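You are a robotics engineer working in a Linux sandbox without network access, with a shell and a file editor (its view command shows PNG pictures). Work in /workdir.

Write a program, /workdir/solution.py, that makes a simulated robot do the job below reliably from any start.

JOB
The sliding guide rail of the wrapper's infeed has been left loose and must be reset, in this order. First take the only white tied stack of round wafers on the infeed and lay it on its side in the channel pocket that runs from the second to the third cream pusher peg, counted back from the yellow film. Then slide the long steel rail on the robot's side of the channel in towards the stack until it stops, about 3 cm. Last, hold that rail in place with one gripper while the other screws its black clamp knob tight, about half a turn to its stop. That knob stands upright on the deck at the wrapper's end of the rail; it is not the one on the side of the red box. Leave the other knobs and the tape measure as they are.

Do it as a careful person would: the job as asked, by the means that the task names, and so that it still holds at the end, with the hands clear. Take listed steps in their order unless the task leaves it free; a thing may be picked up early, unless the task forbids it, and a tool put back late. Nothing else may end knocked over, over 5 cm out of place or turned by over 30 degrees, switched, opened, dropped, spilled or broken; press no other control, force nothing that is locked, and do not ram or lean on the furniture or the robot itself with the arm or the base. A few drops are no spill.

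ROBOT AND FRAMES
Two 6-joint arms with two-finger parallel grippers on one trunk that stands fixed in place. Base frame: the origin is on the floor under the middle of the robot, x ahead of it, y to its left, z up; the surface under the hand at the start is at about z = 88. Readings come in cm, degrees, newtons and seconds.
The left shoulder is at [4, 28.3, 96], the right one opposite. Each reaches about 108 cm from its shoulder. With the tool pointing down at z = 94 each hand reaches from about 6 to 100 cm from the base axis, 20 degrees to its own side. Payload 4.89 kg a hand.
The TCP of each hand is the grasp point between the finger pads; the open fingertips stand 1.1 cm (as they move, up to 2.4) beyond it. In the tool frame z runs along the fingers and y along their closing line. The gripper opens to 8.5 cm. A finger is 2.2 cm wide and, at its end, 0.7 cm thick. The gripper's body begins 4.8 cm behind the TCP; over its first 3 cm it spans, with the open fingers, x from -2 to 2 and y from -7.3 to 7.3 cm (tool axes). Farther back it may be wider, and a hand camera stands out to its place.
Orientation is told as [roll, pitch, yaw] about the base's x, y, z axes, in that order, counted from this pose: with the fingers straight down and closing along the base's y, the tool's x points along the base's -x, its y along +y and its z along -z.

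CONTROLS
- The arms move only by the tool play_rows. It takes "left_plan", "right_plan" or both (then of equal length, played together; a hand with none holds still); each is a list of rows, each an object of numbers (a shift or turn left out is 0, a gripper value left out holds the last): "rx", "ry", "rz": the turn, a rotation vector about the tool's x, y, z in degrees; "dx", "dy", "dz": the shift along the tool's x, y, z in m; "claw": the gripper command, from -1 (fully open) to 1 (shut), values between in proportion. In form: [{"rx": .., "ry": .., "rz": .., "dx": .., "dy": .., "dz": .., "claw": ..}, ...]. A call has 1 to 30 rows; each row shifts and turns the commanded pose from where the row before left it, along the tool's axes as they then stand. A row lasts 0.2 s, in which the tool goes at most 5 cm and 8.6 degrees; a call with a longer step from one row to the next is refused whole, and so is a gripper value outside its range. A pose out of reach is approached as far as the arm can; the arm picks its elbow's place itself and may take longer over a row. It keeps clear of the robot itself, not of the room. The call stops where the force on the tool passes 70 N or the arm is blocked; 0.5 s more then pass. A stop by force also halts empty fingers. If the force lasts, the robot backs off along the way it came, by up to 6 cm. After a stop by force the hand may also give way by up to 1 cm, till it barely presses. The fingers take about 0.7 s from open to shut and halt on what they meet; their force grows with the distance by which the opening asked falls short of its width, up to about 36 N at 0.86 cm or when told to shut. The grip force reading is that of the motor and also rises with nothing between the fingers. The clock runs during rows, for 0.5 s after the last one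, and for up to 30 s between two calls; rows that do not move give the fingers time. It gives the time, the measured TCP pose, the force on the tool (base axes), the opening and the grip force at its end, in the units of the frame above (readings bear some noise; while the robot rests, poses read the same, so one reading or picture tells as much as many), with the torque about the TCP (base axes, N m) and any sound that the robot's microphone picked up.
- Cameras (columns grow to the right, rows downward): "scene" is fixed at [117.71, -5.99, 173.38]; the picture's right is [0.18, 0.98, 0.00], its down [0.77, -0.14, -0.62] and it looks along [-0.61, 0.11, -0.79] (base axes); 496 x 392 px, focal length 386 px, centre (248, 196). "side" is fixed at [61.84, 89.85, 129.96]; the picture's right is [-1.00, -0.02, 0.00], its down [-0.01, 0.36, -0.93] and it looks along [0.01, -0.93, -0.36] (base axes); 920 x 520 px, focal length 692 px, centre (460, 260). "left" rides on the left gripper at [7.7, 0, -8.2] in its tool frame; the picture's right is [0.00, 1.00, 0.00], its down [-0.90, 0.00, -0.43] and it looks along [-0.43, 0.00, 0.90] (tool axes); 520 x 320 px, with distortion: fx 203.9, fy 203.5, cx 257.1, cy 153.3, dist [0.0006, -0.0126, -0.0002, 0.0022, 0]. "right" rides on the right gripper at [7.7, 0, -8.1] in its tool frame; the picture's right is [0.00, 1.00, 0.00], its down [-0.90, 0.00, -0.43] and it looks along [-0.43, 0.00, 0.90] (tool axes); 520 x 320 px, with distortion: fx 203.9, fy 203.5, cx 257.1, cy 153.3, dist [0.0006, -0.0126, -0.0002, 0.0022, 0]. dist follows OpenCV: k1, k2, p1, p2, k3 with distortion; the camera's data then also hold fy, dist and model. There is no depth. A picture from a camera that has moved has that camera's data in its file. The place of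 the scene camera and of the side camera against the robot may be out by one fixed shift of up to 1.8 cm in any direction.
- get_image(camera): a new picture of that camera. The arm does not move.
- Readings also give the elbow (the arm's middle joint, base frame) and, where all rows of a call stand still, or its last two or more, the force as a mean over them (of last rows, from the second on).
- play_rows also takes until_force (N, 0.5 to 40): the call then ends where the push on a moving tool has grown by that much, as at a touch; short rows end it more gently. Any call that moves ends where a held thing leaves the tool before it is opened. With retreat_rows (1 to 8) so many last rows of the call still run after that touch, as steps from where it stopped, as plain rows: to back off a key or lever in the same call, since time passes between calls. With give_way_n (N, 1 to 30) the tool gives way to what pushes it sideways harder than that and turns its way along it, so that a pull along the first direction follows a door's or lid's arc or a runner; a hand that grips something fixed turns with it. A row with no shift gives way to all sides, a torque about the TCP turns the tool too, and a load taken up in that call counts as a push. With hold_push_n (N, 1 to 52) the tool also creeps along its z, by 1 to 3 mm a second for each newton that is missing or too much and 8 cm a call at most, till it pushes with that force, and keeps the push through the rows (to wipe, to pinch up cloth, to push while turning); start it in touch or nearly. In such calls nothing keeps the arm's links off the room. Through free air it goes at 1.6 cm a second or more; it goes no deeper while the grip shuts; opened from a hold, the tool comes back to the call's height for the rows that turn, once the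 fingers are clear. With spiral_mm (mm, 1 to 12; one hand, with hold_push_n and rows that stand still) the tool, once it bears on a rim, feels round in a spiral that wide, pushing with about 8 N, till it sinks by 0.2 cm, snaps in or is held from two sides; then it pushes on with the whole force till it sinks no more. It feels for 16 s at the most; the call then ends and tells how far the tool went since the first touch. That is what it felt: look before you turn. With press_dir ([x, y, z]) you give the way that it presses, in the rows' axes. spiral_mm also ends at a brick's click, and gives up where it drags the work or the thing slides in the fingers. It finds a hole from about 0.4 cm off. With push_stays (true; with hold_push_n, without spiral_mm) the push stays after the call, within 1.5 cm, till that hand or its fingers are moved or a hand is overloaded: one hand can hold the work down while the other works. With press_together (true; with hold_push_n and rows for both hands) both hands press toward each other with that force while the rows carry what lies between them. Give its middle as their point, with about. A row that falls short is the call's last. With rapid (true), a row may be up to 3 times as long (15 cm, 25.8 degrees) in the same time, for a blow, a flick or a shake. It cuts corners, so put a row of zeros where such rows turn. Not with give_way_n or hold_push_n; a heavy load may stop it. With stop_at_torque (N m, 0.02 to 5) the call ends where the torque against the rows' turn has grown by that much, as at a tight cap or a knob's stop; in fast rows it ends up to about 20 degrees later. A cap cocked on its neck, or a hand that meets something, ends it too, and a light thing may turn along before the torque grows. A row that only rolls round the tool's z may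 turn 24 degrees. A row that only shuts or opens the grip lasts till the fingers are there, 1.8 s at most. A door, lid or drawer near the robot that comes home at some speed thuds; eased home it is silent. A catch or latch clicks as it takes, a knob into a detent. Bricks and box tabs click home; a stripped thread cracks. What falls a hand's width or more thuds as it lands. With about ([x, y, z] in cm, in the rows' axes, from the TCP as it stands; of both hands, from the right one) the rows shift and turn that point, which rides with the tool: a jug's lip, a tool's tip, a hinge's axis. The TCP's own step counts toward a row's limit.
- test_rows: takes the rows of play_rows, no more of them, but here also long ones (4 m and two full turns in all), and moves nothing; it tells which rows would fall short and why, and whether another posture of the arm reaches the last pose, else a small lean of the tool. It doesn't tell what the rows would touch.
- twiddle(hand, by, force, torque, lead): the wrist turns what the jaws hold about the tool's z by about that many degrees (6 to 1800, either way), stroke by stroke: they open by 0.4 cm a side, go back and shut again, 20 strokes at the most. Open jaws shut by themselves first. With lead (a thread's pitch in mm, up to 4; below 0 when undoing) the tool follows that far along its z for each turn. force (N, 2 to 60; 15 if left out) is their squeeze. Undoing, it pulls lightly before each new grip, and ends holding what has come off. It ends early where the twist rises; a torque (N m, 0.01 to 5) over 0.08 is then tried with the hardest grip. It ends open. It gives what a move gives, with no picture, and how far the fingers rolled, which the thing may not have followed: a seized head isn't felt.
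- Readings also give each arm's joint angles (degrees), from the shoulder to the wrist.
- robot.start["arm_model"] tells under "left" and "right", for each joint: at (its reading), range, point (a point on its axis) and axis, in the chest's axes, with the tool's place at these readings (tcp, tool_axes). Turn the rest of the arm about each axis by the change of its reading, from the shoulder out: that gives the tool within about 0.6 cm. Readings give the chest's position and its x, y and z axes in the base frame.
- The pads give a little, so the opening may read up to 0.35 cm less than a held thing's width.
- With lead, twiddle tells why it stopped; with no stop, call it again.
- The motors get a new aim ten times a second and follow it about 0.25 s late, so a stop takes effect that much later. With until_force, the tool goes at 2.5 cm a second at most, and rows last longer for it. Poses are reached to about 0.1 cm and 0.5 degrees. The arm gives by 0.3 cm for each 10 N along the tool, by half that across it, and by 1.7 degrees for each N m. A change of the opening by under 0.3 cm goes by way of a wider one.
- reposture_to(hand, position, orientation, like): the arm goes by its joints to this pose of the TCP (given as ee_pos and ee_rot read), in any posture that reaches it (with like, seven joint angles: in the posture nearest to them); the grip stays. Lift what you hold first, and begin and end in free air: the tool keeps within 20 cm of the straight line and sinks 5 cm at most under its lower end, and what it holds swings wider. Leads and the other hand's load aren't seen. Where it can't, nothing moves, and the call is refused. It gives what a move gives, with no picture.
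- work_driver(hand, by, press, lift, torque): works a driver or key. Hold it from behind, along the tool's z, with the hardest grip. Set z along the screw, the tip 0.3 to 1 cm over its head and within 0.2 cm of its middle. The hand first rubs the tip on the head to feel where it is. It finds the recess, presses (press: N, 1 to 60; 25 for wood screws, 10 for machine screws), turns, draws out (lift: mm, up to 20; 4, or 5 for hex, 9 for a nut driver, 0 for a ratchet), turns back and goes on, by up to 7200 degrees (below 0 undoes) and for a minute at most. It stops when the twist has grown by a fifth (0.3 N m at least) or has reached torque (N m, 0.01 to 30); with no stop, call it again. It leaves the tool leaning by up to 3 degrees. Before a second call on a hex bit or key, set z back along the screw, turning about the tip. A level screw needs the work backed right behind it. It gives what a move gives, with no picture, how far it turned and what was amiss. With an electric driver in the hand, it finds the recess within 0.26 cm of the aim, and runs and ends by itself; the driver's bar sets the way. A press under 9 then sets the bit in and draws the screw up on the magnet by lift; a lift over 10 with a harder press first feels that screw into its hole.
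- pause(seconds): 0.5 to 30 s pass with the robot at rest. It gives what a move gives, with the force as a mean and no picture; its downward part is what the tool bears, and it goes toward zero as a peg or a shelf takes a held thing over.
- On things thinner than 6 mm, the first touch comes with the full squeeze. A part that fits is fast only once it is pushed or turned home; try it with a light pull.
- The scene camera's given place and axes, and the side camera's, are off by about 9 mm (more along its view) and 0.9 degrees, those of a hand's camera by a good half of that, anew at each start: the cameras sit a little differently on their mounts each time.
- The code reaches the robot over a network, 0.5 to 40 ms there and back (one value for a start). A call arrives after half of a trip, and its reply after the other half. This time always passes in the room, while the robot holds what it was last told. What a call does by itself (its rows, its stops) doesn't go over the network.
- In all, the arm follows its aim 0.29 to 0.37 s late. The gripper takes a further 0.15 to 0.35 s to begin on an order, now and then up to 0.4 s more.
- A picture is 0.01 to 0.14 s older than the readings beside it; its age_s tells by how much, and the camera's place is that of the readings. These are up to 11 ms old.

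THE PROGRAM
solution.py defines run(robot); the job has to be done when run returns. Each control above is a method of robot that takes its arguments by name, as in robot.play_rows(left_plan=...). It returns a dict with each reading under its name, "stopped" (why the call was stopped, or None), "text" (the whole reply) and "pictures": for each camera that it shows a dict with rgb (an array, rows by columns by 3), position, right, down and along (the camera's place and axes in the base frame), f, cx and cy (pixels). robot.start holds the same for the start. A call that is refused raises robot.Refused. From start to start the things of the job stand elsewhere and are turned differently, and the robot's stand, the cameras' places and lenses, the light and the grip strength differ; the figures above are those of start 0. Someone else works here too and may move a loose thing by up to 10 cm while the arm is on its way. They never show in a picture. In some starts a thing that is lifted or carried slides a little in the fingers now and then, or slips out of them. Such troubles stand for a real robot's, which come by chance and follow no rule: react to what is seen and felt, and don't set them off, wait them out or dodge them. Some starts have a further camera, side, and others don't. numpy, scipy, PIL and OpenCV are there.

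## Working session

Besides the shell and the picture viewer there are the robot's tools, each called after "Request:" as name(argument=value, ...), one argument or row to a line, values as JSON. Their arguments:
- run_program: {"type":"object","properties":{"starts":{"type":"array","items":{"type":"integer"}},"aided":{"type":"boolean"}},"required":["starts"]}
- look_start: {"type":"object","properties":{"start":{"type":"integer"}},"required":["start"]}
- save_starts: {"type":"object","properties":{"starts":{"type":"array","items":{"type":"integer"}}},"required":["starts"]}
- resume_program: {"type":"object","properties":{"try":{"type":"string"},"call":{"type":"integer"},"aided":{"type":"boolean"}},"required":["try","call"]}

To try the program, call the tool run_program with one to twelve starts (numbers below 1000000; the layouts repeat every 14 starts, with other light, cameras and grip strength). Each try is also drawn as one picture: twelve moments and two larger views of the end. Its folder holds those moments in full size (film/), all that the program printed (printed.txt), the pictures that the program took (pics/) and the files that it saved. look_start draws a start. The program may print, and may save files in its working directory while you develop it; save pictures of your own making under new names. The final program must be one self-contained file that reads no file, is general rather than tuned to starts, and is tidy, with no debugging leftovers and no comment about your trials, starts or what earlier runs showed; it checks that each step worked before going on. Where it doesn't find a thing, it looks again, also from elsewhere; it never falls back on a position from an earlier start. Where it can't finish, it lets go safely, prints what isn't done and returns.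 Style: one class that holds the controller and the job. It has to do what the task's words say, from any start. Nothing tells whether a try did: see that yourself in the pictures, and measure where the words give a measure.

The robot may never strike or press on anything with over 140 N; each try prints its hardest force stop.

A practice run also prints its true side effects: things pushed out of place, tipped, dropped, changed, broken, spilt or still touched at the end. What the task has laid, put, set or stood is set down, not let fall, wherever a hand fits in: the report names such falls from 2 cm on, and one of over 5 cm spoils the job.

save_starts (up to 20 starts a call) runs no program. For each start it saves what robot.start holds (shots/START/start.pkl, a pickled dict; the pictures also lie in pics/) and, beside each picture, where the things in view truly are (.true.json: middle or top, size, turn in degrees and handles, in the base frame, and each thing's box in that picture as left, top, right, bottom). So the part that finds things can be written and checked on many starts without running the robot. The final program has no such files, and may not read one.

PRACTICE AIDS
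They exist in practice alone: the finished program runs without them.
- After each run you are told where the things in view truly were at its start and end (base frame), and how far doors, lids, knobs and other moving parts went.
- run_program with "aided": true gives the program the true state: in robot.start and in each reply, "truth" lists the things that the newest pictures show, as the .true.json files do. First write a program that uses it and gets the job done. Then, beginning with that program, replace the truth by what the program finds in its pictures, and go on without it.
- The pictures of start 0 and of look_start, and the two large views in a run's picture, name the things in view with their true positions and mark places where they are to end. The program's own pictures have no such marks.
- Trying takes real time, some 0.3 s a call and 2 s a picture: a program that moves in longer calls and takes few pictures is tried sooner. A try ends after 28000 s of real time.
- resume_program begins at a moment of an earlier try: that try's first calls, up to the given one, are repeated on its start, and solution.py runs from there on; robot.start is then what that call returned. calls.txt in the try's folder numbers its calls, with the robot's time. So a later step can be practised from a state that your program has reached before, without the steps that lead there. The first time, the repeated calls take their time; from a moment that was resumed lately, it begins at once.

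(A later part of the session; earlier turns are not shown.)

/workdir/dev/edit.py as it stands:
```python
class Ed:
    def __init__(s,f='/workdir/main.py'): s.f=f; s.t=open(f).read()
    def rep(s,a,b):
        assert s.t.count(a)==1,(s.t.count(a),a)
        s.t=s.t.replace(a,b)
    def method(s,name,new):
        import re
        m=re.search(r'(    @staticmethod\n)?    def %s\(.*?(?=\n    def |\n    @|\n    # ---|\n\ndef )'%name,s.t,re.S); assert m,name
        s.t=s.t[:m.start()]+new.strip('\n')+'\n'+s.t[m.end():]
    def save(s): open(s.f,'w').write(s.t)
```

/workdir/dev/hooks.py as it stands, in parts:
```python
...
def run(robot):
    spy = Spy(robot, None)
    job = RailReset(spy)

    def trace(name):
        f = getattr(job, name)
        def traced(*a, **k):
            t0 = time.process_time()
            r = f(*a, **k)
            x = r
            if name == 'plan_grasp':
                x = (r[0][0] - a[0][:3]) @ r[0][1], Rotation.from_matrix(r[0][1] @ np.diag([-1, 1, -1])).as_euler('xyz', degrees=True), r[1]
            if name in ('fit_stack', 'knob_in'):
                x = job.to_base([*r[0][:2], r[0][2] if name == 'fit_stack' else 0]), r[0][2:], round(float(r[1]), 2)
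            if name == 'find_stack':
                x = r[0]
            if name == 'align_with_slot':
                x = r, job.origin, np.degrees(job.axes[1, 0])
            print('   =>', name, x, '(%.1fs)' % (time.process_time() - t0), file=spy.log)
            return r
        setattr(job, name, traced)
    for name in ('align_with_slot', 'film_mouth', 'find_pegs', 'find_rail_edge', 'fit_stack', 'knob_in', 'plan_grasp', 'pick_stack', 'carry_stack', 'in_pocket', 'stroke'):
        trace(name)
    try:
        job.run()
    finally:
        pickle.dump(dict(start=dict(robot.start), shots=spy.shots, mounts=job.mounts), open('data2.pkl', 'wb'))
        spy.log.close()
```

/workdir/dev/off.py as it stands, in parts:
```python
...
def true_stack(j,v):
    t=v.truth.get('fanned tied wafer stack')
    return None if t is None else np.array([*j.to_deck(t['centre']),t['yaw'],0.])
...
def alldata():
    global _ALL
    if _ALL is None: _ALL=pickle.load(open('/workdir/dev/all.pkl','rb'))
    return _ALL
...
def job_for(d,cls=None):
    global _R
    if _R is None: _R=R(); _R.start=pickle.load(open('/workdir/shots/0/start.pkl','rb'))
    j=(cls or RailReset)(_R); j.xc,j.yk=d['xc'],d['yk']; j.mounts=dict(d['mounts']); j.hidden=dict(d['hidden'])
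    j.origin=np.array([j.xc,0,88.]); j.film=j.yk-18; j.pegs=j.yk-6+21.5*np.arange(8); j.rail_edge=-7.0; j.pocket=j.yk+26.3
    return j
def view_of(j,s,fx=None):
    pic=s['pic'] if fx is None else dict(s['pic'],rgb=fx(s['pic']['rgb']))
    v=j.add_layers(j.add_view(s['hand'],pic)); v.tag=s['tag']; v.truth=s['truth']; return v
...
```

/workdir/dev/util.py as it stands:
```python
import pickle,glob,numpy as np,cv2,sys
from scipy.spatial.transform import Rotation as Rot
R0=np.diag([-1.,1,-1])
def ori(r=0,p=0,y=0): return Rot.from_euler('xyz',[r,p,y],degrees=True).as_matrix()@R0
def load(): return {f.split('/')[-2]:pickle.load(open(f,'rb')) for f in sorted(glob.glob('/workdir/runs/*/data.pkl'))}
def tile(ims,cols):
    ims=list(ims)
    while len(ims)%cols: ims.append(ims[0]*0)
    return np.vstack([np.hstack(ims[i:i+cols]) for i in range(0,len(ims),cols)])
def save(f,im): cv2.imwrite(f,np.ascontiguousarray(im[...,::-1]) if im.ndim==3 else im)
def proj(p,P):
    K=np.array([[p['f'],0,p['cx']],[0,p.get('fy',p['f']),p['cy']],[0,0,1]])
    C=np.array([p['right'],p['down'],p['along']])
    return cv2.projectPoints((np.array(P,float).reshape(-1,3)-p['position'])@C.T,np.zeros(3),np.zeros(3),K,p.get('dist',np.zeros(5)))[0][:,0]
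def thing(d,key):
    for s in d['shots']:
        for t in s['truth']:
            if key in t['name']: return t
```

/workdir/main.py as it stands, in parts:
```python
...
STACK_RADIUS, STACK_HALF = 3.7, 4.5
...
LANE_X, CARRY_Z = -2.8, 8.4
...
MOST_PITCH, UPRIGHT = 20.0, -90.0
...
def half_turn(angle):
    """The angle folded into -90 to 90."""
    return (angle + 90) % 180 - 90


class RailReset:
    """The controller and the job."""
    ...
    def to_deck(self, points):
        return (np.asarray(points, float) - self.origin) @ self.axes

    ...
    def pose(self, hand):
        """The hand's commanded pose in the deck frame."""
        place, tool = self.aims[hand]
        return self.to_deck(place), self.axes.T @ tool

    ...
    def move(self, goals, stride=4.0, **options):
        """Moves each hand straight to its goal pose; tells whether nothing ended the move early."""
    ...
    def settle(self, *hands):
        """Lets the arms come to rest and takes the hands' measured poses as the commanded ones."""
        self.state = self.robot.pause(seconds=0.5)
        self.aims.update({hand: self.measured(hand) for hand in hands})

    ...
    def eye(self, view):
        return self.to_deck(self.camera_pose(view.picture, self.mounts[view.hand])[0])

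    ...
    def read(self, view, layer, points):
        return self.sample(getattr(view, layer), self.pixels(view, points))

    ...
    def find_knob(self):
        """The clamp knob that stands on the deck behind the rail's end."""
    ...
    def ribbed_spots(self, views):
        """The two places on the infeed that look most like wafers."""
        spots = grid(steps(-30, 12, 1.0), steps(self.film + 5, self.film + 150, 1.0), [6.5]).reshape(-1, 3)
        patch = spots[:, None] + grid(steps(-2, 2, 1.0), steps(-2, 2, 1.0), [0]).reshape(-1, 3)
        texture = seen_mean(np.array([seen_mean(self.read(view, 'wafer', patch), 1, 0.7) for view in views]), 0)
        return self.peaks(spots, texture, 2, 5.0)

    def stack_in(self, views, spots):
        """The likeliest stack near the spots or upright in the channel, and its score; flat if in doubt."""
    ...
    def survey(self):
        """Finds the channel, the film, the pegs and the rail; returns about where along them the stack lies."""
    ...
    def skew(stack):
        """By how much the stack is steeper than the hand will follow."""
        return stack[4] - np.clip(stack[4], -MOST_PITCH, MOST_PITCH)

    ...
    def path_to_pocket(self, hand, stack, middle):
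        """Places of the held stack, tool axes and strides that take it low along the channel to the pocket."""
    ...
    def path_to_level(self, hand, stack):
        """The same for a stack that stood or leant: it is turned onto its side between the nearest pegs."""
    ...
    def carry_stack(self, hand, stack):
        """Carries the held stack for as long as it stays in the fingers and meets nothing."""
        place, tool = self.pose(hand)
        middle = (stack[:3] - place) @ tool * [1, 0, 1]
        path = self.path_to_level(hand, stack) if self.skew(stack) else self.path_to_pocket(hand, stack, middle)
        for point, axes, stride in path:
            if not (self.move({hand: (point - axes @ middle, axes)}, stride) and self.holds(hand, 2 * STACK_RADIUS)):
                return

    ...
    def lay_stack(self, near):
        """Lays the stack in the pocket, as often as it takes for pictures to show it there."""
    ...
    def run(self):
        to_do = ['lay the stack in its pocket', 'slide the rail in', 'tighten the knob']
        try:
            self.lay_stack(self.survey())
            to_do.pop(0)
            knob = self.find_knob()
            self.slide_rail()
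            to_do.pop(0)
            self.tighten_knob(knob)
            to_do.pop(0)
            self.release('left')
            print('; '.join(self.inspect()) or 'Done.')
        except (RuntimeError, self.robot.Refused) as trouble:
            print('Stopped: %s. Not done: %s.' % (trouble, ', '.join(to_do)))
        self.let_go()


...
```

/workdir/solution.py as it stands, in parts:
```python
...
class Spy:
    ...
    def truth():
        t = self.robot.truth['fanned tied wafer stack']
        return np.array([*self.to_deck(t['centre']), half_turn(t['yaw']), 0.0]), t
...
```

```bash
cd /workdir && python - <<'E'
import sys; sys.path.insert(0,'dev')
from edit import Ed
e=Ed()
e.rep("path = self.path_to_level(hand, stack) if self.skew(stack) else self.path_to_pocket(hand, stack, middle)",
"steep = abs(self.skew(stack)) > 8\n        path = self.path_to_level(hand, stack) if steep else self.path_to_pocket(hand, stack, middle)")
e.rep('''            self.lay_stack(self.survey())
            to_do.pop(0)
            knob = self.find_knob()
''','''            near = self.survey()
            knob = self.find_knob()
            self.lay_stack(near)
            to_do.pop(0)
''')
e.save()
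h=open('dev/hooks.py').read()
h=h.replace("""            if name == 'find_stack':
                x = r[0]
""","""            if name in ('stack_in', 'find_stack'):
                t = spy.truth.get('fanned tied wafer stack')
                x = r[0], round(float(r[1]), 2) if name == 'stack_in' else '', 'TRUE', t and (job.to_deck(t['centre']), t['yaw'], t['tilt'])
            if name == 'pick_stack':
                t = spy.truth.get('fanned tied wafer stack')
                x = r, 'TRUE', t and (job.to_deck(t['centre']), t['yaw'], t['tilt'])
""").replace("'fit_stack', 'knob_in', 'plan_grasp', 'pick_stack', 'carry_stack', 'in_pocket', 'stroke')","'stack_in', 'knob_from_above', 'knob_in', 'plan_grasp', 'pick_stack', 'roll_to_slot', 'path_to_level', 'in_pocket', 'stroke')")
h=h.replace("            print('   =>', name","            if name == 'path_to_level':\n                x = ''\n            print('   =>', name")
open('dev/hooks.py','w').write(h)
E
cat > dev/drop_hook.py <<'E'


_carry = RailReset.carry_stack


def dropping_carry(self, hand, stack):
    self.drops = getattr(self, 'drops', 0)
    if self.drops >= DROPS or abs(self.skew(stack)) > 8:
        return _carry(self, hand, stack)
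    self.drops += 1
    rng = np.random.default_rng(int(abs(self.robot.start['left_ee_pos'][0]) * 1000) + self.drops)
    place, tool = self.pose(hand)
    middle = (stack[:3] - place) @ tool * [1, 0, 1]
    path = self.path_to_pocket(hand, stack, middle)
    for point, axes, stride in path[:2]:
        self.move({hand: (point - axes @ middle, axes)}, stride)
    peg = self.pegs[3] if stack[1] > self.pegs[3] + 3 else self.pegs[2]
    off = rng.uniform(-5.5, 2.5)
    self.move({hand: (np.array([LANE_X, peg - (off - 10), CARRY_Z]) - axes @ middle, axes)}, 2.0)
    rows = self.rows(hand, (np.array([LANE_X, peg - (off + 6), CARRY_Z]) - axes @ middle, axes), 8)
    rows[4]['claw'] = -1.0
    self.state = self.robot.play_rows(**{hand + '_plan': rows})
    self.settle(hand)


DROPS = 2
RailReset.carry_stack = dropping_carry
E
cat > /tmp/s.py <<'E'
import sys,time; sys.path.insert(0,'/workdir/dev')
from off import *
for d in alldata():
    if d['n'][:3]=='010' and len(d['shots'])>14:
        j=job_for(d); vs=[view_of(j,s) for s in d['shots'][-4:]]; t=true_stack(j,vs[0]); t0=time.time()
        a,s=j.stack_in(vs[:1],j.ribbed_spots(vs[:1])); t1=time.time(); b,s2=j.stack_in(vs[:2],[a])
        print(d['n'],t[:4],a,'%.2f'%s,b,'%.2f'%s2,'base %.0f'%(j.eye(vs[0])[1]-j.eye(vs[1])[1]),'%.1f %.1fs'%(t1-t0,time.time()-t1))
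E
python /tmp/s.py; cat main.py dev/hooks.py dev/drop_hook.py > solution.py; python -c "import solution"
```

```text
010_start20 [ -3.4  20.9   5.3 -97. ] [-3.25 21.6   4.89 88.   16.75] 0.98 [-3.55 20.9   5.58 84.   25.  ] 0.98 base -14 1.9 2.8s
010_start21 [ -2.8  11.1   3.9 -91. ] [ -3.02  11.41   3.7  -15.5  -90.  ] 0.93 [ -2.7   11.28   3.7  -15.5  -90.  ] 0.81 base 16 1.9 2.8s
010_start22 [ -3.4  26.2   5.2 -94. ] [ -2.3   26.95   3.7  -73.5    0.  ] 0.84 [-3.2  26.8   4.89 91.5  10.75] 0.92 base -12 1.5 2.1s
010_start23 [ -3.3  21.7   5.1 -96. ] [-3.5  22.3   4.95 91.5  12.25] 0.90 [-3.3  22.1   4.89 91.    9.25] 0.88 base -12 1.9 2.5s
010_start24 [ -2.7  25.6   3.9 113. ] [ -2.4   25.09   3.7  -15.5  -90.  ] 0.99 [ -2.35  24.94   3.7  -15.5  -90.  ] 0.87 base -18 1.8 2.9s
010_start25 [ -1.6  33.7   3.7 -99. ] [-1.37 33.58  3.7  77.25  0.  ] 1.06 [-1.55 33.6   3.7  80.5   0.  ] 0.95 base -8 2.2 2.7s
010_start26 [  -3.1    4.2    4.5 -102. ] [ -3.1    3.93   3.7  -15.5  -90.  ] 1.04 [ -3.18   4.13   3.7  -15.5  -90.  ] 1.03 base 17 2.0 2.9s
010_start27 [  0.   29.6   3.6 -90. ] [ -0.32  29.5    3.7  -90.75   0.  ] 0.83 [ -0.32  29.5    3.7  -90.75   0.  ] 0.83 base 45 2.1 2.4s
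010_start28 [ -2.9  16.4   3.9 -84. ] [ -2.92  17.01   3.7  -15.5  -90.  ] 1.01 [ -2.78  16.84   3.7  -15.5  -90.  ] 0.90 base 12 2.2 3.3s
010_start29 [ -2.9  15.6   3.9 -77. ] [ -3.08  15.9    3.7  -15.5  -90.  ] 0.94 [ -3.05  15.9    3.7  -15.5  -90.  ] 0.92 base 16 2.4 3.3s
```

```bash
cd /workdir && python - <<'E'
import sys; sys.path.insert(0,'dev')
from edit import Ed
e=Ed()
e.rep("spans = [0.8, 0.8, 0, 8, 0] if flat else [0.8, 0.8, 1, 0, 0] if upright else [0.8, 0.8, 1, 8, 12]",
      "spans = [0.8, 0.8, 1, 0, 0] if upright else [0.8, 0.8, 0, 8, 0] if flat else [0.8, 0.8, 1, 8, 12]")
e.rep("[STACK_HALF - 0.8], [0], [UPRIGHT]","[STACK_HALF - 0.7], [0], [UPRIGHT]")
e.rep("and abs(half_turn(stack[3] - 90)) < 10)","and abs(half_turn(stack[3] - 90)) < 10 and abs(stack[4]) < 5)")
e.save()
E
cat main.py dev/hooks.py dev/drop_hook.py > solution.py; python -c "import solution"
```

```text
(no output)
```

Request:
run_program(
  starts=[27,29,30,31,39],
  aided=true,
)

```text
start 27: the program ran to its end; ended at 436 s after 310 calls; force stops 0; side effects: none; picture: runs/011_start27/film.png
truly, at the start (base frame, cm): fanned tied wafer stack middle [75.0, 29.6, 91.6], turned -90.0 degrees; head feed pocket top [75.0, -18.7, 88.0], turned -90.0 degrees; sliding guide rail middle [64.7, 31.3, 90.3], slid to 3.0 (shut 0.0, open 3.0); head clamp knob middle [57.8, -45.0, 90.6], turned to 170.0 degrees (shut 0.0, open 180.0); tape measure middle [31.8, 24.5, 91.3], turned -92.0 degrees; chain pusher middle [75.0, -29.4, 88.2], slid to -0.0 (shut -10.4, open 0.4); chain pusher middle [75.0, 13.6, 88.2], slid to -0.0 (shut -10.4, open 0.4)
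truly, at the end (base frame, cm): fanned tied wafer stack middle [75.0, -19.3, 91.6], turned -90.0 degrees; head feed pocket top [75.0, -18.7, 88.0], turned -90.0 degrees; sliding guide rail middle [67.7, 31.3, 90.3], slid to 0.0 (shut 0.0, open 3.0); head clamp knob middle [57.8, -45.0, 90.6], turned to -0.0 degrees (shut 0.0, open 180.0); tape measure middle [31.8, 24.5, 91.3], turned -92.0 degrees; chain pusher middle [75.0, 35.1, 88.2], slid to -0.0 (shut -10.4, open 0.4); chain pusher middle [75.0, -29.4, 88.2], slid to -0.0 (shut -10.4, open 0.4); chain pusher middle [75.0, 13.6, 88.2], slid to -0.0 (shut -10.4, open 0.4); heater switch middle [40.1, -71.0, 94.1], turned to 60.0 degrees (shut 0.0, open 60.0); chain pusher middle [75.0, -50.9, 88.2], slid to -0.0 (shut -10.4, open 0.4); start button middle [31.0, -70.0, 93.7], slid to -0.0 (shut 0.0, open 0.5); former width knob middle [63.7, -70.0, 94.0], turned to 0.0 degrees (shut 0.0, open 270.0); chain carrier middle [75.5, 23.2, 79.4], slid to 0.0 (shut -100.8, open 110.4); chain pusher middle [75.0, 23.2, 78.2], slid to -0.0 (shut -0.4, open 10.4); chain carrier middle [75.5, -29.4, 79.4], slid to 0.0 (shut -153.4, open 57.8); chain carrier middle [75.5, 13.6, 79.4], slid to -0.0 (shut -110.4, open 100.8)
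truly, parts that move: sliding guide rail slides from 0 (shut) to 30 (open) mm: 30 at the start, 0 to 30 on the way, 0 at the end; head clamp knob turns from 0 (shut) to 180 (open) degrees: 170 at the start, -0 to 170 on the way, -0 at the end; chain pusher slides from -104 (shut) to 4 (open) mm: -0 at the start, -0 to -0 on the way, -0 at the end; chain carrier slides from -1320 (shut) to 793 (open) mm: 0 at the start, 0 to 0 on the way, 0 at the end; chain carrier slides from -1223 (shut) to 890 (open) mm: 0 at the start, 0 to 0 on the way, 0 at the end; chain carrier slides from -1438 (shut) to 675 (open) mm: 0 at the start, 0 to 0 on the way, 0 at the end; chain carrier slides from -1104 (shut) to 1008 (open) mm: 0 at the start, 0 to 0 on the way, -0 at the end; chain carrier slides from -1534 (shut) to 578 (open) mm: 0 at the start, 0 to 0 on the way, 0 at the end
Done.

start 29: the program ran to its end; ended at 357 s after 252 calls; force stops 0; side effects: none; picture: runs/011_start29/film.png
truly, at the start (base frame, cm): fanned tied wafer stack middle [83.4, 36.8, 91.8], turned -134.0 degrees; head feed pocket top [85.0, -8.7, 88.0], turned -90.0 degrees; sliding guide rail middle [74.7, 41.3, 90.3], slid to 3.0 (shut 0.0, open 3.0); head clamp knob middle [67.8, -35.0, 90.6], turned to 170.0 degrees (shut 0.0, open 180.0); tape measure middle [69.6, 35.0, 91.4], turned -90.0 degrees; chain pusher middle [85.0, 23.6, 88.2], slid to -0.0 (shut -10.4, open 0.4)
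truly, at the end (base frame, cm): fanned tied wafer stack middle [85.0, -8.8, 91.6], turned 90.0 degrees; head feed pocket top [85.0, -8.7, 88.0], turned -90.0 degrees; sliding guide rail middle [77.7, 41.3, 90.3], slid to 0.0 (shut 0.0, open 3.0); head clamp knob middle [67.8, -35.0, 90.6], turned to -0.0 degrees (shut 0.0, open 180.0); tape measure middle [69.9, 35.0, 91.3], turned -92.0 degrees; chain pusher middle [85.0, -19.4, 88.2], slid to -0.0 (shut -10.4, open 0.4); chain pusher middle [85.0, 45.1, 88.2], slid to -0.0 (shut -10.4, open 0.4); heater switch middle [50.1, -61.0, 94.1], turned to 60.0 degrees (shut 0.0, open 60.0); chain pusher middle [85.0, -40.9, 88.2], slid to -0.0 (shut -10.4, open 0.4); chain pusher middle [85.0, 23.5, 88.2], slid to -0.0 (shut -10.4, open 0.4); start button middle [41.0, -60.0, 93.7], slid to -0.0 (shut 0.0, open 0.5); former width knob middle [73.7, -60.0, 94.0], turned to 0.0 degrees (shut 0.0, open 270.0); chain carrier middle [85.4, 45.1, 79.4], slid to 0.0 (shut -89.0, open 122.3); former cheek middle [80.4, -59.3, 92.4], slid to 0.0 (shut 0.0, open 1.2); chain carrier middle [85.4, -9.8, 79.4], slid to 0.0 (shut -143.8, open 67.5); chain pusher middle [85.0, 54.7, 78.2], slid to -0.0 (shut -0.4, open 10.4)
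truly, parts that move: sliding guide rail slides from 0 (shut) to 30 (open) mm: 30 at the start, 0 to 30 on the way, 0 at the end; head clamp knob turns from 0 (shut) to 180 (open) degrees: 170 at the start, -0 to 170 on the way, -0 at the end; chain pusher slides from -104 (shut) to 4 (open) mm: -0 at the start, -0 to -0 on the way, -0 at the end; chain carrier slides from -1438 (shut) to 675 (open) mm: 0 at the start, 0 to 0 on the way, 0 at the end; chain carrier slides from -1320 (shut) to 793 (open) mm: 0 at the start, 0 to 0 on the way, 0 at the end; chain carrier slides from -1223 (shut) to 890 (open) mm: 0 at the start, 0 to 0 on the way, 0 at the end; former cheek slides from 0 (shut) to 12 (open) mm: 0 at the start, 0 to 0 on the way, 0 at the end; former width knob turns from 0 (shut) to 270 (open) degrees: 0 at the start, 0 to 0 on the way, 0 at the end
Done.

start 30: the program ran to its end; ended at 348 s after 255 calls; force stops 0; side effects: none; picture: runs/011_start30/film.png
truly, at the start (base frame, cm): fanned tied wafer stack middle [84.6, 35.9, 91.7], turned -4.0 degrees; head feed pocket top [85.0, -13.7, 88.0], turned -90.0 degrees; sliding guide rail middle [74.7, 36.2, 90.3], slid to 3.0 (shut 0.0, open 3.0); head clamp knob middle [67.8, -40.0, 90.6], turned to 170.0 degrees (shut 0.0, open 180.0); tape measure middle [52.0, 26.5, 91.3], turned -90.0 degrees; chain pusher middle [85.0, -24.5, 88.2], slid to -0.0 (shut -10.4, open 0.4)
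truly, at the end (base frame, cm): fanned tied wafer stack middle [85.0, -13.5, 91.6], turned 90.0 degrees; head feed pocket top [85.0, -13.7, 88.0], turned -90.0 degrees; sliding guide rail middle [77.7, 36.2, 90.3], slid to 0.0 (shut 0.0, open 3.0); head clamp knob middle [67.8, -40.0, 90.6], turned to -0.0 degrees (shut 0.0, open 180.0); tape measure middle [52.0, 26.5, 91.3], turned -90.0 degrees; chain pusher middle [85.0, -24.5, 88.2], slid to -0.0 (shut -10.4, open 0.4); chain pusher middle [85.0, 40.0, 88.2], slid to 0.0 (shut -10.4, open 0.4); chain pusher middle [85.0, -46.0, 88.2], slid to -0.0 (shut -10.4, open 0.4); chain pusher middle [85.0, 18.5, 88.2], slid to -0.0 (shut -10.4, open 0.4); heater switch middle [50.0, -66.0, 94.1], turned to 60.0 degrees (shut 0.0, open 60.0); start button middle [41.0, -65.0, 93.7], slid to -0.0 (shut 0.0, open 0.5); former width knob middle [73.6, -65.0, 94.0], turned to 0.0 degrees (shut 0.0, open 270.0); chain carrier middle [85.4, -36.4, 79.4], slid to 0.0 (shut -165.3, open 46.0); chain carrier middle [85.4, -24.5, 79.4], slid to 0.0 (shut -153.4, open 57.8); chain carrier middle [85.5, 28.1, 79.4], slid to 0.0 (shut -100.8, open 110.4); chain carrier middle [85.5, 40.0, 79.4], slid to -0.0 (shut -89.0, open 122.3)
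truly, parts that move: sliding guide rail slides from 0 (shut) to 30 (open) mm: 30 at the start, -0 to 30 on the way, 0 at the end; head clamp knob turns from 0 (shut) to 180 (open) degrees: 170 at the start, -0 to 170 on the way, -0 at the end; chain pusher slides from -104 (shut) to 4 (open) mm: -0 at the start, -0 to -0 on the way, -0 at the end; chain carrier slides from -1008 (shut) to 1104 (open) mm: 0 at the start, 0 to 0 on the way, 0 at the end; chain carrier slides from -1320 (shut) to 793 (open) mm: 0 at the start, 0 to 0 on the way, -0 at the end; chain carrier slides from -1438 (shut) to 675 (open) mm: 0 at the start, 0 to 0 on the way, 0 at the end; chain carrier slides from -890 (shut) to 1223 (open) mm: 0 at the start, 0 to 0 on the way, -0 at the end; chain carrier slides from -1104 (shut) to 1008 (open) mm: 0 at the start, 0 to 0 on the way, 0 at the end
Done.

start 31: the program ran to its end; ended at 362 s after 244 calls; force stops 0; side effects: none; picture: runs/011_start31/film.png
truly, at the start (base frame, cm): fanned tied wafer stack middle [83.6, 37.8, 91.7], turned 93.0 degrees; head feed pocket top [85.0, -8.7, 88.0], turned -90.0 degrees; sliding guide rail middle [74.7, 41.2, 90.3], slid to 3.0 (shut 0.0, open 3.0); head clamp knob middle [67.8, -35.0, 90.6], turned to 170.0 degrees (shut 0.0, open 180.0); tape measure middle [45.4, 35.0, 91.3], turned -90.0 degrees; chain pusher middle [85.0, 23.5, 88.2], slid to -0.0 (shut -10.4, open 0.4)
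truly, at the end (base frame, cm): fanned tied wafer stack middle [85.1, -8.7, 91.6], turned 90.0 degrees; head feed pocket top [85.0, -8.7, 88.0], turned -90.0 degrees; sliding guide rail middle [77.7, 41.2, 90.3], slid to 0.0 (shut 0.0, open 3.0); head clamp knob middle [67.8, -35.0, 90.6], turned to -0.0 degrees (shut 0.0, open 180.0); tape measure middle [45.4, 35.0, 91.3], turned -90.0 degrees; chain pusher middle [85.0, -19.5, 88.2], slid to -0.0 (shut -10.4, open 0.4); chain pusher middle [85.0, 45.0, 88.2], slid to -0.0 (shut -10.4, open 0.4); chain pusher middle [85.0, -41.0, 88.2], slid to -0.0 (shut -10.4, open 0.4); chain pusher middle [85.0, 23.5, 88.2], slid to -0.0 (shut -10.4, open 0.4); heater switch middle [50.0, -61.0, 94.1], turned to 60.0 degrees (shut 0.0, open 60.0); former width knob middle [73.6, -60.0, 94.0], turned to 0.0 degrees (shut 0.0, open 270.0); start button middle [41.0, -60.0, 93.7], slid to -0.0 (shut 0.0, open 0.5); chain carrier middle [85.5, 33.1, 79.4], slid to 0.0 (shut -100.8, open 110.4); chain carrier middle [85.4, -19.5, 79.4], slid to 0.0 (shut -153.4, open 57.8); chain carrier middle [85.5, 23.5, 79.4], slid to -0.0 (shut -110.4, open 100.8); former cheek middle [80.4, -59.3, 92.4], slid to 0.0 (shut 0.0, open 1.2)
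truly, parts that move: sliding guide rail slides from 0 (shut) to 30 (open) mm: 30 at the start, -0 to 30 on the way, 0 at the end; head clamp knob turns from 0 (shut) to 180 (open) degrees: 170 at the start, -0 to 170 on the way, -0 at the end; chain pusher slides from -104 (shut) to 4 (open) mm: -0 at the start, -0 to -0 on the way, -0 at the end; chain carrier slides from -1223 (shut) to 890 (open) mm: 0 at the start, 0 to 0 on the way, 0 at the end; former cheek slides from 0 (shut) to 12 (open) mm: 0 at the start, 0 to 0 on the way, 0 at the end; former width knob turns from 0 (shut) to 270 (open) degrees: 0 at the start, 0 to 0 on the way, 0 at the end; unwind roller turns from 0 (shut) to 360 (open) degrees: -0.1 at the start, -0.1 to -0.1 on the way, -0.1 at the end; heater switch turns from 0 (shut) to 60 (open) degrees: 60 at the start, 60 to 60 on the way, 60 at the end
Done.

start 39: the program ran to its end; ended at 394 s after 260 calls; force stops 0; side effects: none; picture: runs/011_start39/film.png
truly, at the start (base frame, cm): fanned tied wafer stack middle [73.4, 33.7, 91.7], turned -99.0 degrees; head feed pocket top [75.0, -13.7, 88.0], turned -90.0 degrees; sliding guide rail middle [64.7, 36.3, 90.3], slid to 3.0 (shut 0.0, open 3.0); head clamp knob middle [57.8, -40.0, 90.6], turned to 170.0 degrees (shut 0.0, open 180.0); chain pusher middle [75.0, 18.6, 88.2], slid to -0.0 (shut -10.4, open 0.4); chain pusher middle [75.0, -24.4, 88.2], slid to -0.0 (shut -10.4, open 0.4); chain pusher middle [75.0, -2.9, 88.2], slid to -0.0 (shut -10.4, open 0.4); chain pusher middle [75.0, -45.9, 88.2], slid to -0.0 (shut -10.4, open 0.4); tape measure middle [42.0, 47.9, 91.3], turned -90.0 degrees; chain pusher middle [75.0, 40.1, 88.2],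 slid to -0.0 (shut -10.4, open 0.4); heater switch middle [40.1, -66.0, 94.1], turned to 60.0 degrees (shut 0.0, open 60.0)
truly, at the end (base frame, cm): fanned tied wafer stack middle [75.0, -14.1, 91.6], turned -90.0 degrees; head feed pocket top [75.0, -13.7, 88.0], turned -90.0 degrees; sliding guide rail middle [67.7, 36.3, 90.3], slid to 0.0 (shut 0.0, open 3.0); head clamp knob middle [57.8, -40.0, 90.6], turned to -0.0 degrees (shut 0.0, open 180.0); tape measure middle [42.0, 47.9, 91.3], turned -90.0 degrees; chain pusher middle [75.0, 40.1, 88.2], slid to -0.0 (shut -10.4, open 0.4); chain pusher middle [75.0, -24.4, 88.2], slid to -0.0 (shut -10.4, open 0.4); chain pusher middle [75.0, 18.6, 88.2], slid to -0.0 (shut -10.4, open 0.4); chain pusher middle [75.0, -45.9, 88.2], slid to -0.0 (shut -10.4, open 0.4); heater switch middle [40.1, -66.0, 94.1], turned to 60.0 degrees (shut 0.0, open 60.0); start button middle [31.0, -65.0, 93.7], slid to -0.0 (shut 0.0, open 0.5); former width knob middle [63.7, -65.0, 94.0], turned to 0.0 degrees (shut 0.0, open 270.0); chain carrier middle [75.5, -24.4, 79.4], slid to 0.0 (shut -153.4, open 57.8); chain carrier middle [75.5, 18.6, 79.4], slid to -0.0 (shut -110.4, open 100.8); former cheek middle [70.5, -64.3, 92.4], slid to 0.0 (shut 0.0, open 1.2); chain carrier middle [75.5, -14.8, 79.4], slid to 0.0 (shut -143.8, open 67.5)
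truly, parts that move: sliding guide rail slides from 0 (shut) to 30 (open) mm: 30 at the start, -0 to 30 on the way, 0 at the end; head clamp knob turns from 0 (shut) to 180 (open) degrees: 170 at the start, -0 to 170 on the way, -0 at the end; chain pusher slides from -104 (shut) to 4 (open) mm: -0 at the start, -0 to -0 on the way, -0 at the end; heater switch turns from 0 (shut) to 60 (open) degrees: 60 at the start, 60 to 60 on the way, 60 at the end; chain carrier slides from -1008 (shut) to 1104 (open) mm: 0 at the start, 0 to 0 on the way, 0 at the end; chain carrier slides from -1320 (shut) to 793 (open) mm: 0 at the start, 0 to 0 on the way, 0 at the end; chain carrier slides from -1438 (shut) to 675 (open) mm: 0 at the start, 0 to 0 on the way, 0 at the end; chain carrier slides from -1104 (shut) to 1008 (open) mm: 0 at the start, 0 to 0 on the way, -0 at the end
Done.
```

```bash
cd /workdir; cat > dev/story.py <<'E'
import sys,glob,re
for f in sorted(glob.glob('/workdir/runs/%s/log.txt'%sys.argv[1]),key=lambda f:int(f.split('start')[1].split('/')[0])):
    L=open(f).read().split('\n'); print(f.split('/')[-2],open(f.replace('log.txt','printed.txt')).read().strip()[:90])
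    last=None
    def c(l): return re.sub(r'\s+',' ',re.sub(r'array|np\.float64|[()\',]|\(\d+\.\ds\)','',l.split('=>')[1]))
    for l in L:
        if '=> stack_in' in l: last=c(l)
        if '=> in_pocket' in l: print('  ',last.replace(' stack_in','seen'),'IN' if 'True' in l else '')
        if re.search('=> (roll_to|path_to_level)',l) or '=> pick_stack (None' in l: print('     ',c(l)[:16])
        if 'stopped in' in l and 'TEXT' not in l and re.search('pick_stack|carry|roll',l): print('      stop',l.split()[1].split('lay_stack/')[-1],re.search(r' [lr] (\[.*?\])',l).group(1),l.split('hand): ')[1][:30])
        if 'OUT OF' in l and 'look' not in l: print('      reach',l.split()[1][-40:])
E
python dev/story.py '011*' | cut -c1-150
```

```text
011_start27 Done.
   seen [ -0.02 29.57 3.7 -89.75 0. ] 0.99 TRUE [ 0.11 29.6 3.6 ] -90.0 2 2.3s 
   seen [ -2.42 6.71 3.14 0. -90. ] 1.07 TRUE [-2.89 6.1 3.9 ] -89.0 81 2.2s 
       pick_stack None
   seen [ -2.33 6.41 2.86 0. -90. ] 1.1 TRUE [-2.79 6. 3.9 ] -90.0 81 2.0s 
       path_to_level 0
   seen [ -1. 3.9 3.14 0. -90. ] 1.01 TRUE [-0.79 3.9 3.9 ] -7.0 81 3.2s 
       path_to_level 0
   seen [ -1. 4.35 3.7 -81.25 0. ] 1.06 TRUE [-0.79 3.9 3.7 ] -81.0 180 3.2s 
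   seen [ -3.75 -7.4 6.32 -91.5 -2.25] 1.02 TRUE [-3.49 -7.7 5.9 ] -88.0 171 3.1s 
   seen [ 0.1 -19.22 3.7 -90. 0. ] 0.88 TRUE [ 0.11 -19.3 3.6 ] -90.0 171 2.0s IN
   seen [ 0.33 -19.3 3.7 -91.5 0. ] 0.99 TRUE [ 0.11 -19.3 3.6 ] -90.0 171 2.8s IN
011_start29 Done.
   seen [-1.55 36.78 3.7 46.5 0. ] 1.11 TRUE [-1.5 36.8 3.8] -134.0 0 2.4s 
   seen [ -3.23 32.21 3.67 0. -90. ] 1.09 TRUE [-3.2 32.21 4.5 ] 112.0 91 2.1s 
       path_to_level 0
   seen [ -1.25 35.55 3.7 -83.5 0. ] 0.91 TRUE [-1.3 35.5 3.7] 99.0 75 3.1s 
   seen [-3.15 26.4 4.76 82.5 22. ] 0.99 TRUE [-3.21 26.51 5. ] 81.0 100 3.0s 
   seen [ 0.05 -9.05 3.7 -90.75 0. ] 1.05 TRUE [ 0.02 -8.8 3.6 ] 90.0 119 3.0s IN
   seen [ 0.08 -9.05 3.7 -90.25 0. ] 1.15 TRUE [ 0.02 -8.8 3.6 ] 90.0 119 2.3s IN
011_start30 Done.
   seen [-0.4 35.8 3.7 -5.25 0. ] 0.94 TRUE [-0.23 35.9 3.7 ] -4.0 0 2.1s 
   seen [ -3.32 20.97 5.26 -91. -17.5 ] 0.84 TRUE [-3.23 21. 5.3 ] -95.0 25 2.7s 
   seen [ -0.02 -11.14 2.89 0. -90. ] 0.81 TRUE [ -0.83 -11.5 3.9 ] -129.0 81 3.3s 
       path_to_level 0
      stop dropping_carry/carry_stack/move [83.36, -15.52, 95.02] the arm was blocked; the comma
   seen [ -2. -13.65 3.7 -91. 0. ] 1.02 TRUE [ -2.13 -13.5 3.7 ] 87.0 60 3.0s 
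      stop pick_stack/move [81.82, -14.8, 94.52] the arm was blocked; the comma
      reach lay_stack/pick_stack/move
      reach lay_stack/pick_stack/approach/feel/move
      reach pick_stack/release/draw_back/shift/move
       roll_to_slot No
       pick_stack None
   seen [ 0.1 -13.43 3.7 -90.25 0. ] 1.08 TRUE [ 0.17 -13.5 3.6 ] 90.0 44 3.0s IN
   seen [ 0.13 -13.4 3.7 -90.25 0. ] 1.12 TRUE [ 0.17 -13.5 3.6 ] 90.0 44 2.2s IN
011_start31 Done.
   seen [ -1.1 37.78 3.7 -88.25 0. ] 1.02 TRUE [-1.26 37.8 3.7 ] 93.0 0 3.3s 
   seen [ -3.22 14.21 3.77 0. -90. ] 1.12 TRUE [-3.2 14.31 4.5 ] -96.0 91 2.0s 
       path_to_level 0
   seen [ -0.42 14. 3.7 -81.5 0. ] 1.03 TRUE [-0.4 14. 3.7] 98.0 93 3.3s 
      stop dropping_carry/move [83.7, 14.81, 97.57] the held thing left the tool; 
   seen [ 0.05 14.57 3.7 -90.5 0. ] 1.09 TRUE [ 0.1 14.8 3.6] 90.0 132 3.3s 
   seen [ 0.03 -8.67 3.7 -90.5 0. ] 1.0 TRUE [ 0.16 -8.7 3.6 ] 90.0 141 2.7s IN
   seen [ 0.23 -8.7 3.7 -89.75 0. ] 1.14 TRUE [ 0.16 -8.7 3.6 ] 90.0 141 2.3s IN
011_start39 Done.
   seen [-1.52 33.55 3.7 81.25 0. ] 0.92 TRUE [-1.44 33.71 3.7 ] -99.0 0 3.3s 
   seen [ -2.15 13.26 2.96 0. -90. ] 1.04 TRUE [-2.81 12.81 3.9 ] -112.0 81 2.2s 
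       path_to_level 0
   seen [ -0.82 9.13 3.7 -82. 0. ] 1.08 TRUE [-0.92 8.8 3.7 ] -81.0 75 3.3s 
   seen [-3.75 -0.55 6.01 82. 23.5 ] 0.86 TRUE [-3.36 -0.79 5.3 ] -101.0 57 3.2s 
      reach lay_stack/pick_stack/move
   seen [ -0.05 -14.25 3.7 -88.75 0. ] 1.09 TRUE [ -0. -14.1 3.6] -90.0 30 3.0s IN
   seen [ 0.03 -14.1 3.7 -90. 0. ] 1.1 TRUE [ -0. -14.1 3.6] -90.0 30 2.1s IN
```

```bash
cd /workdir && ls && wc -l main.py
```

```text
dev
dump.py
main.py
pics
runs
shots
solution.py
start0
823 main.py
```

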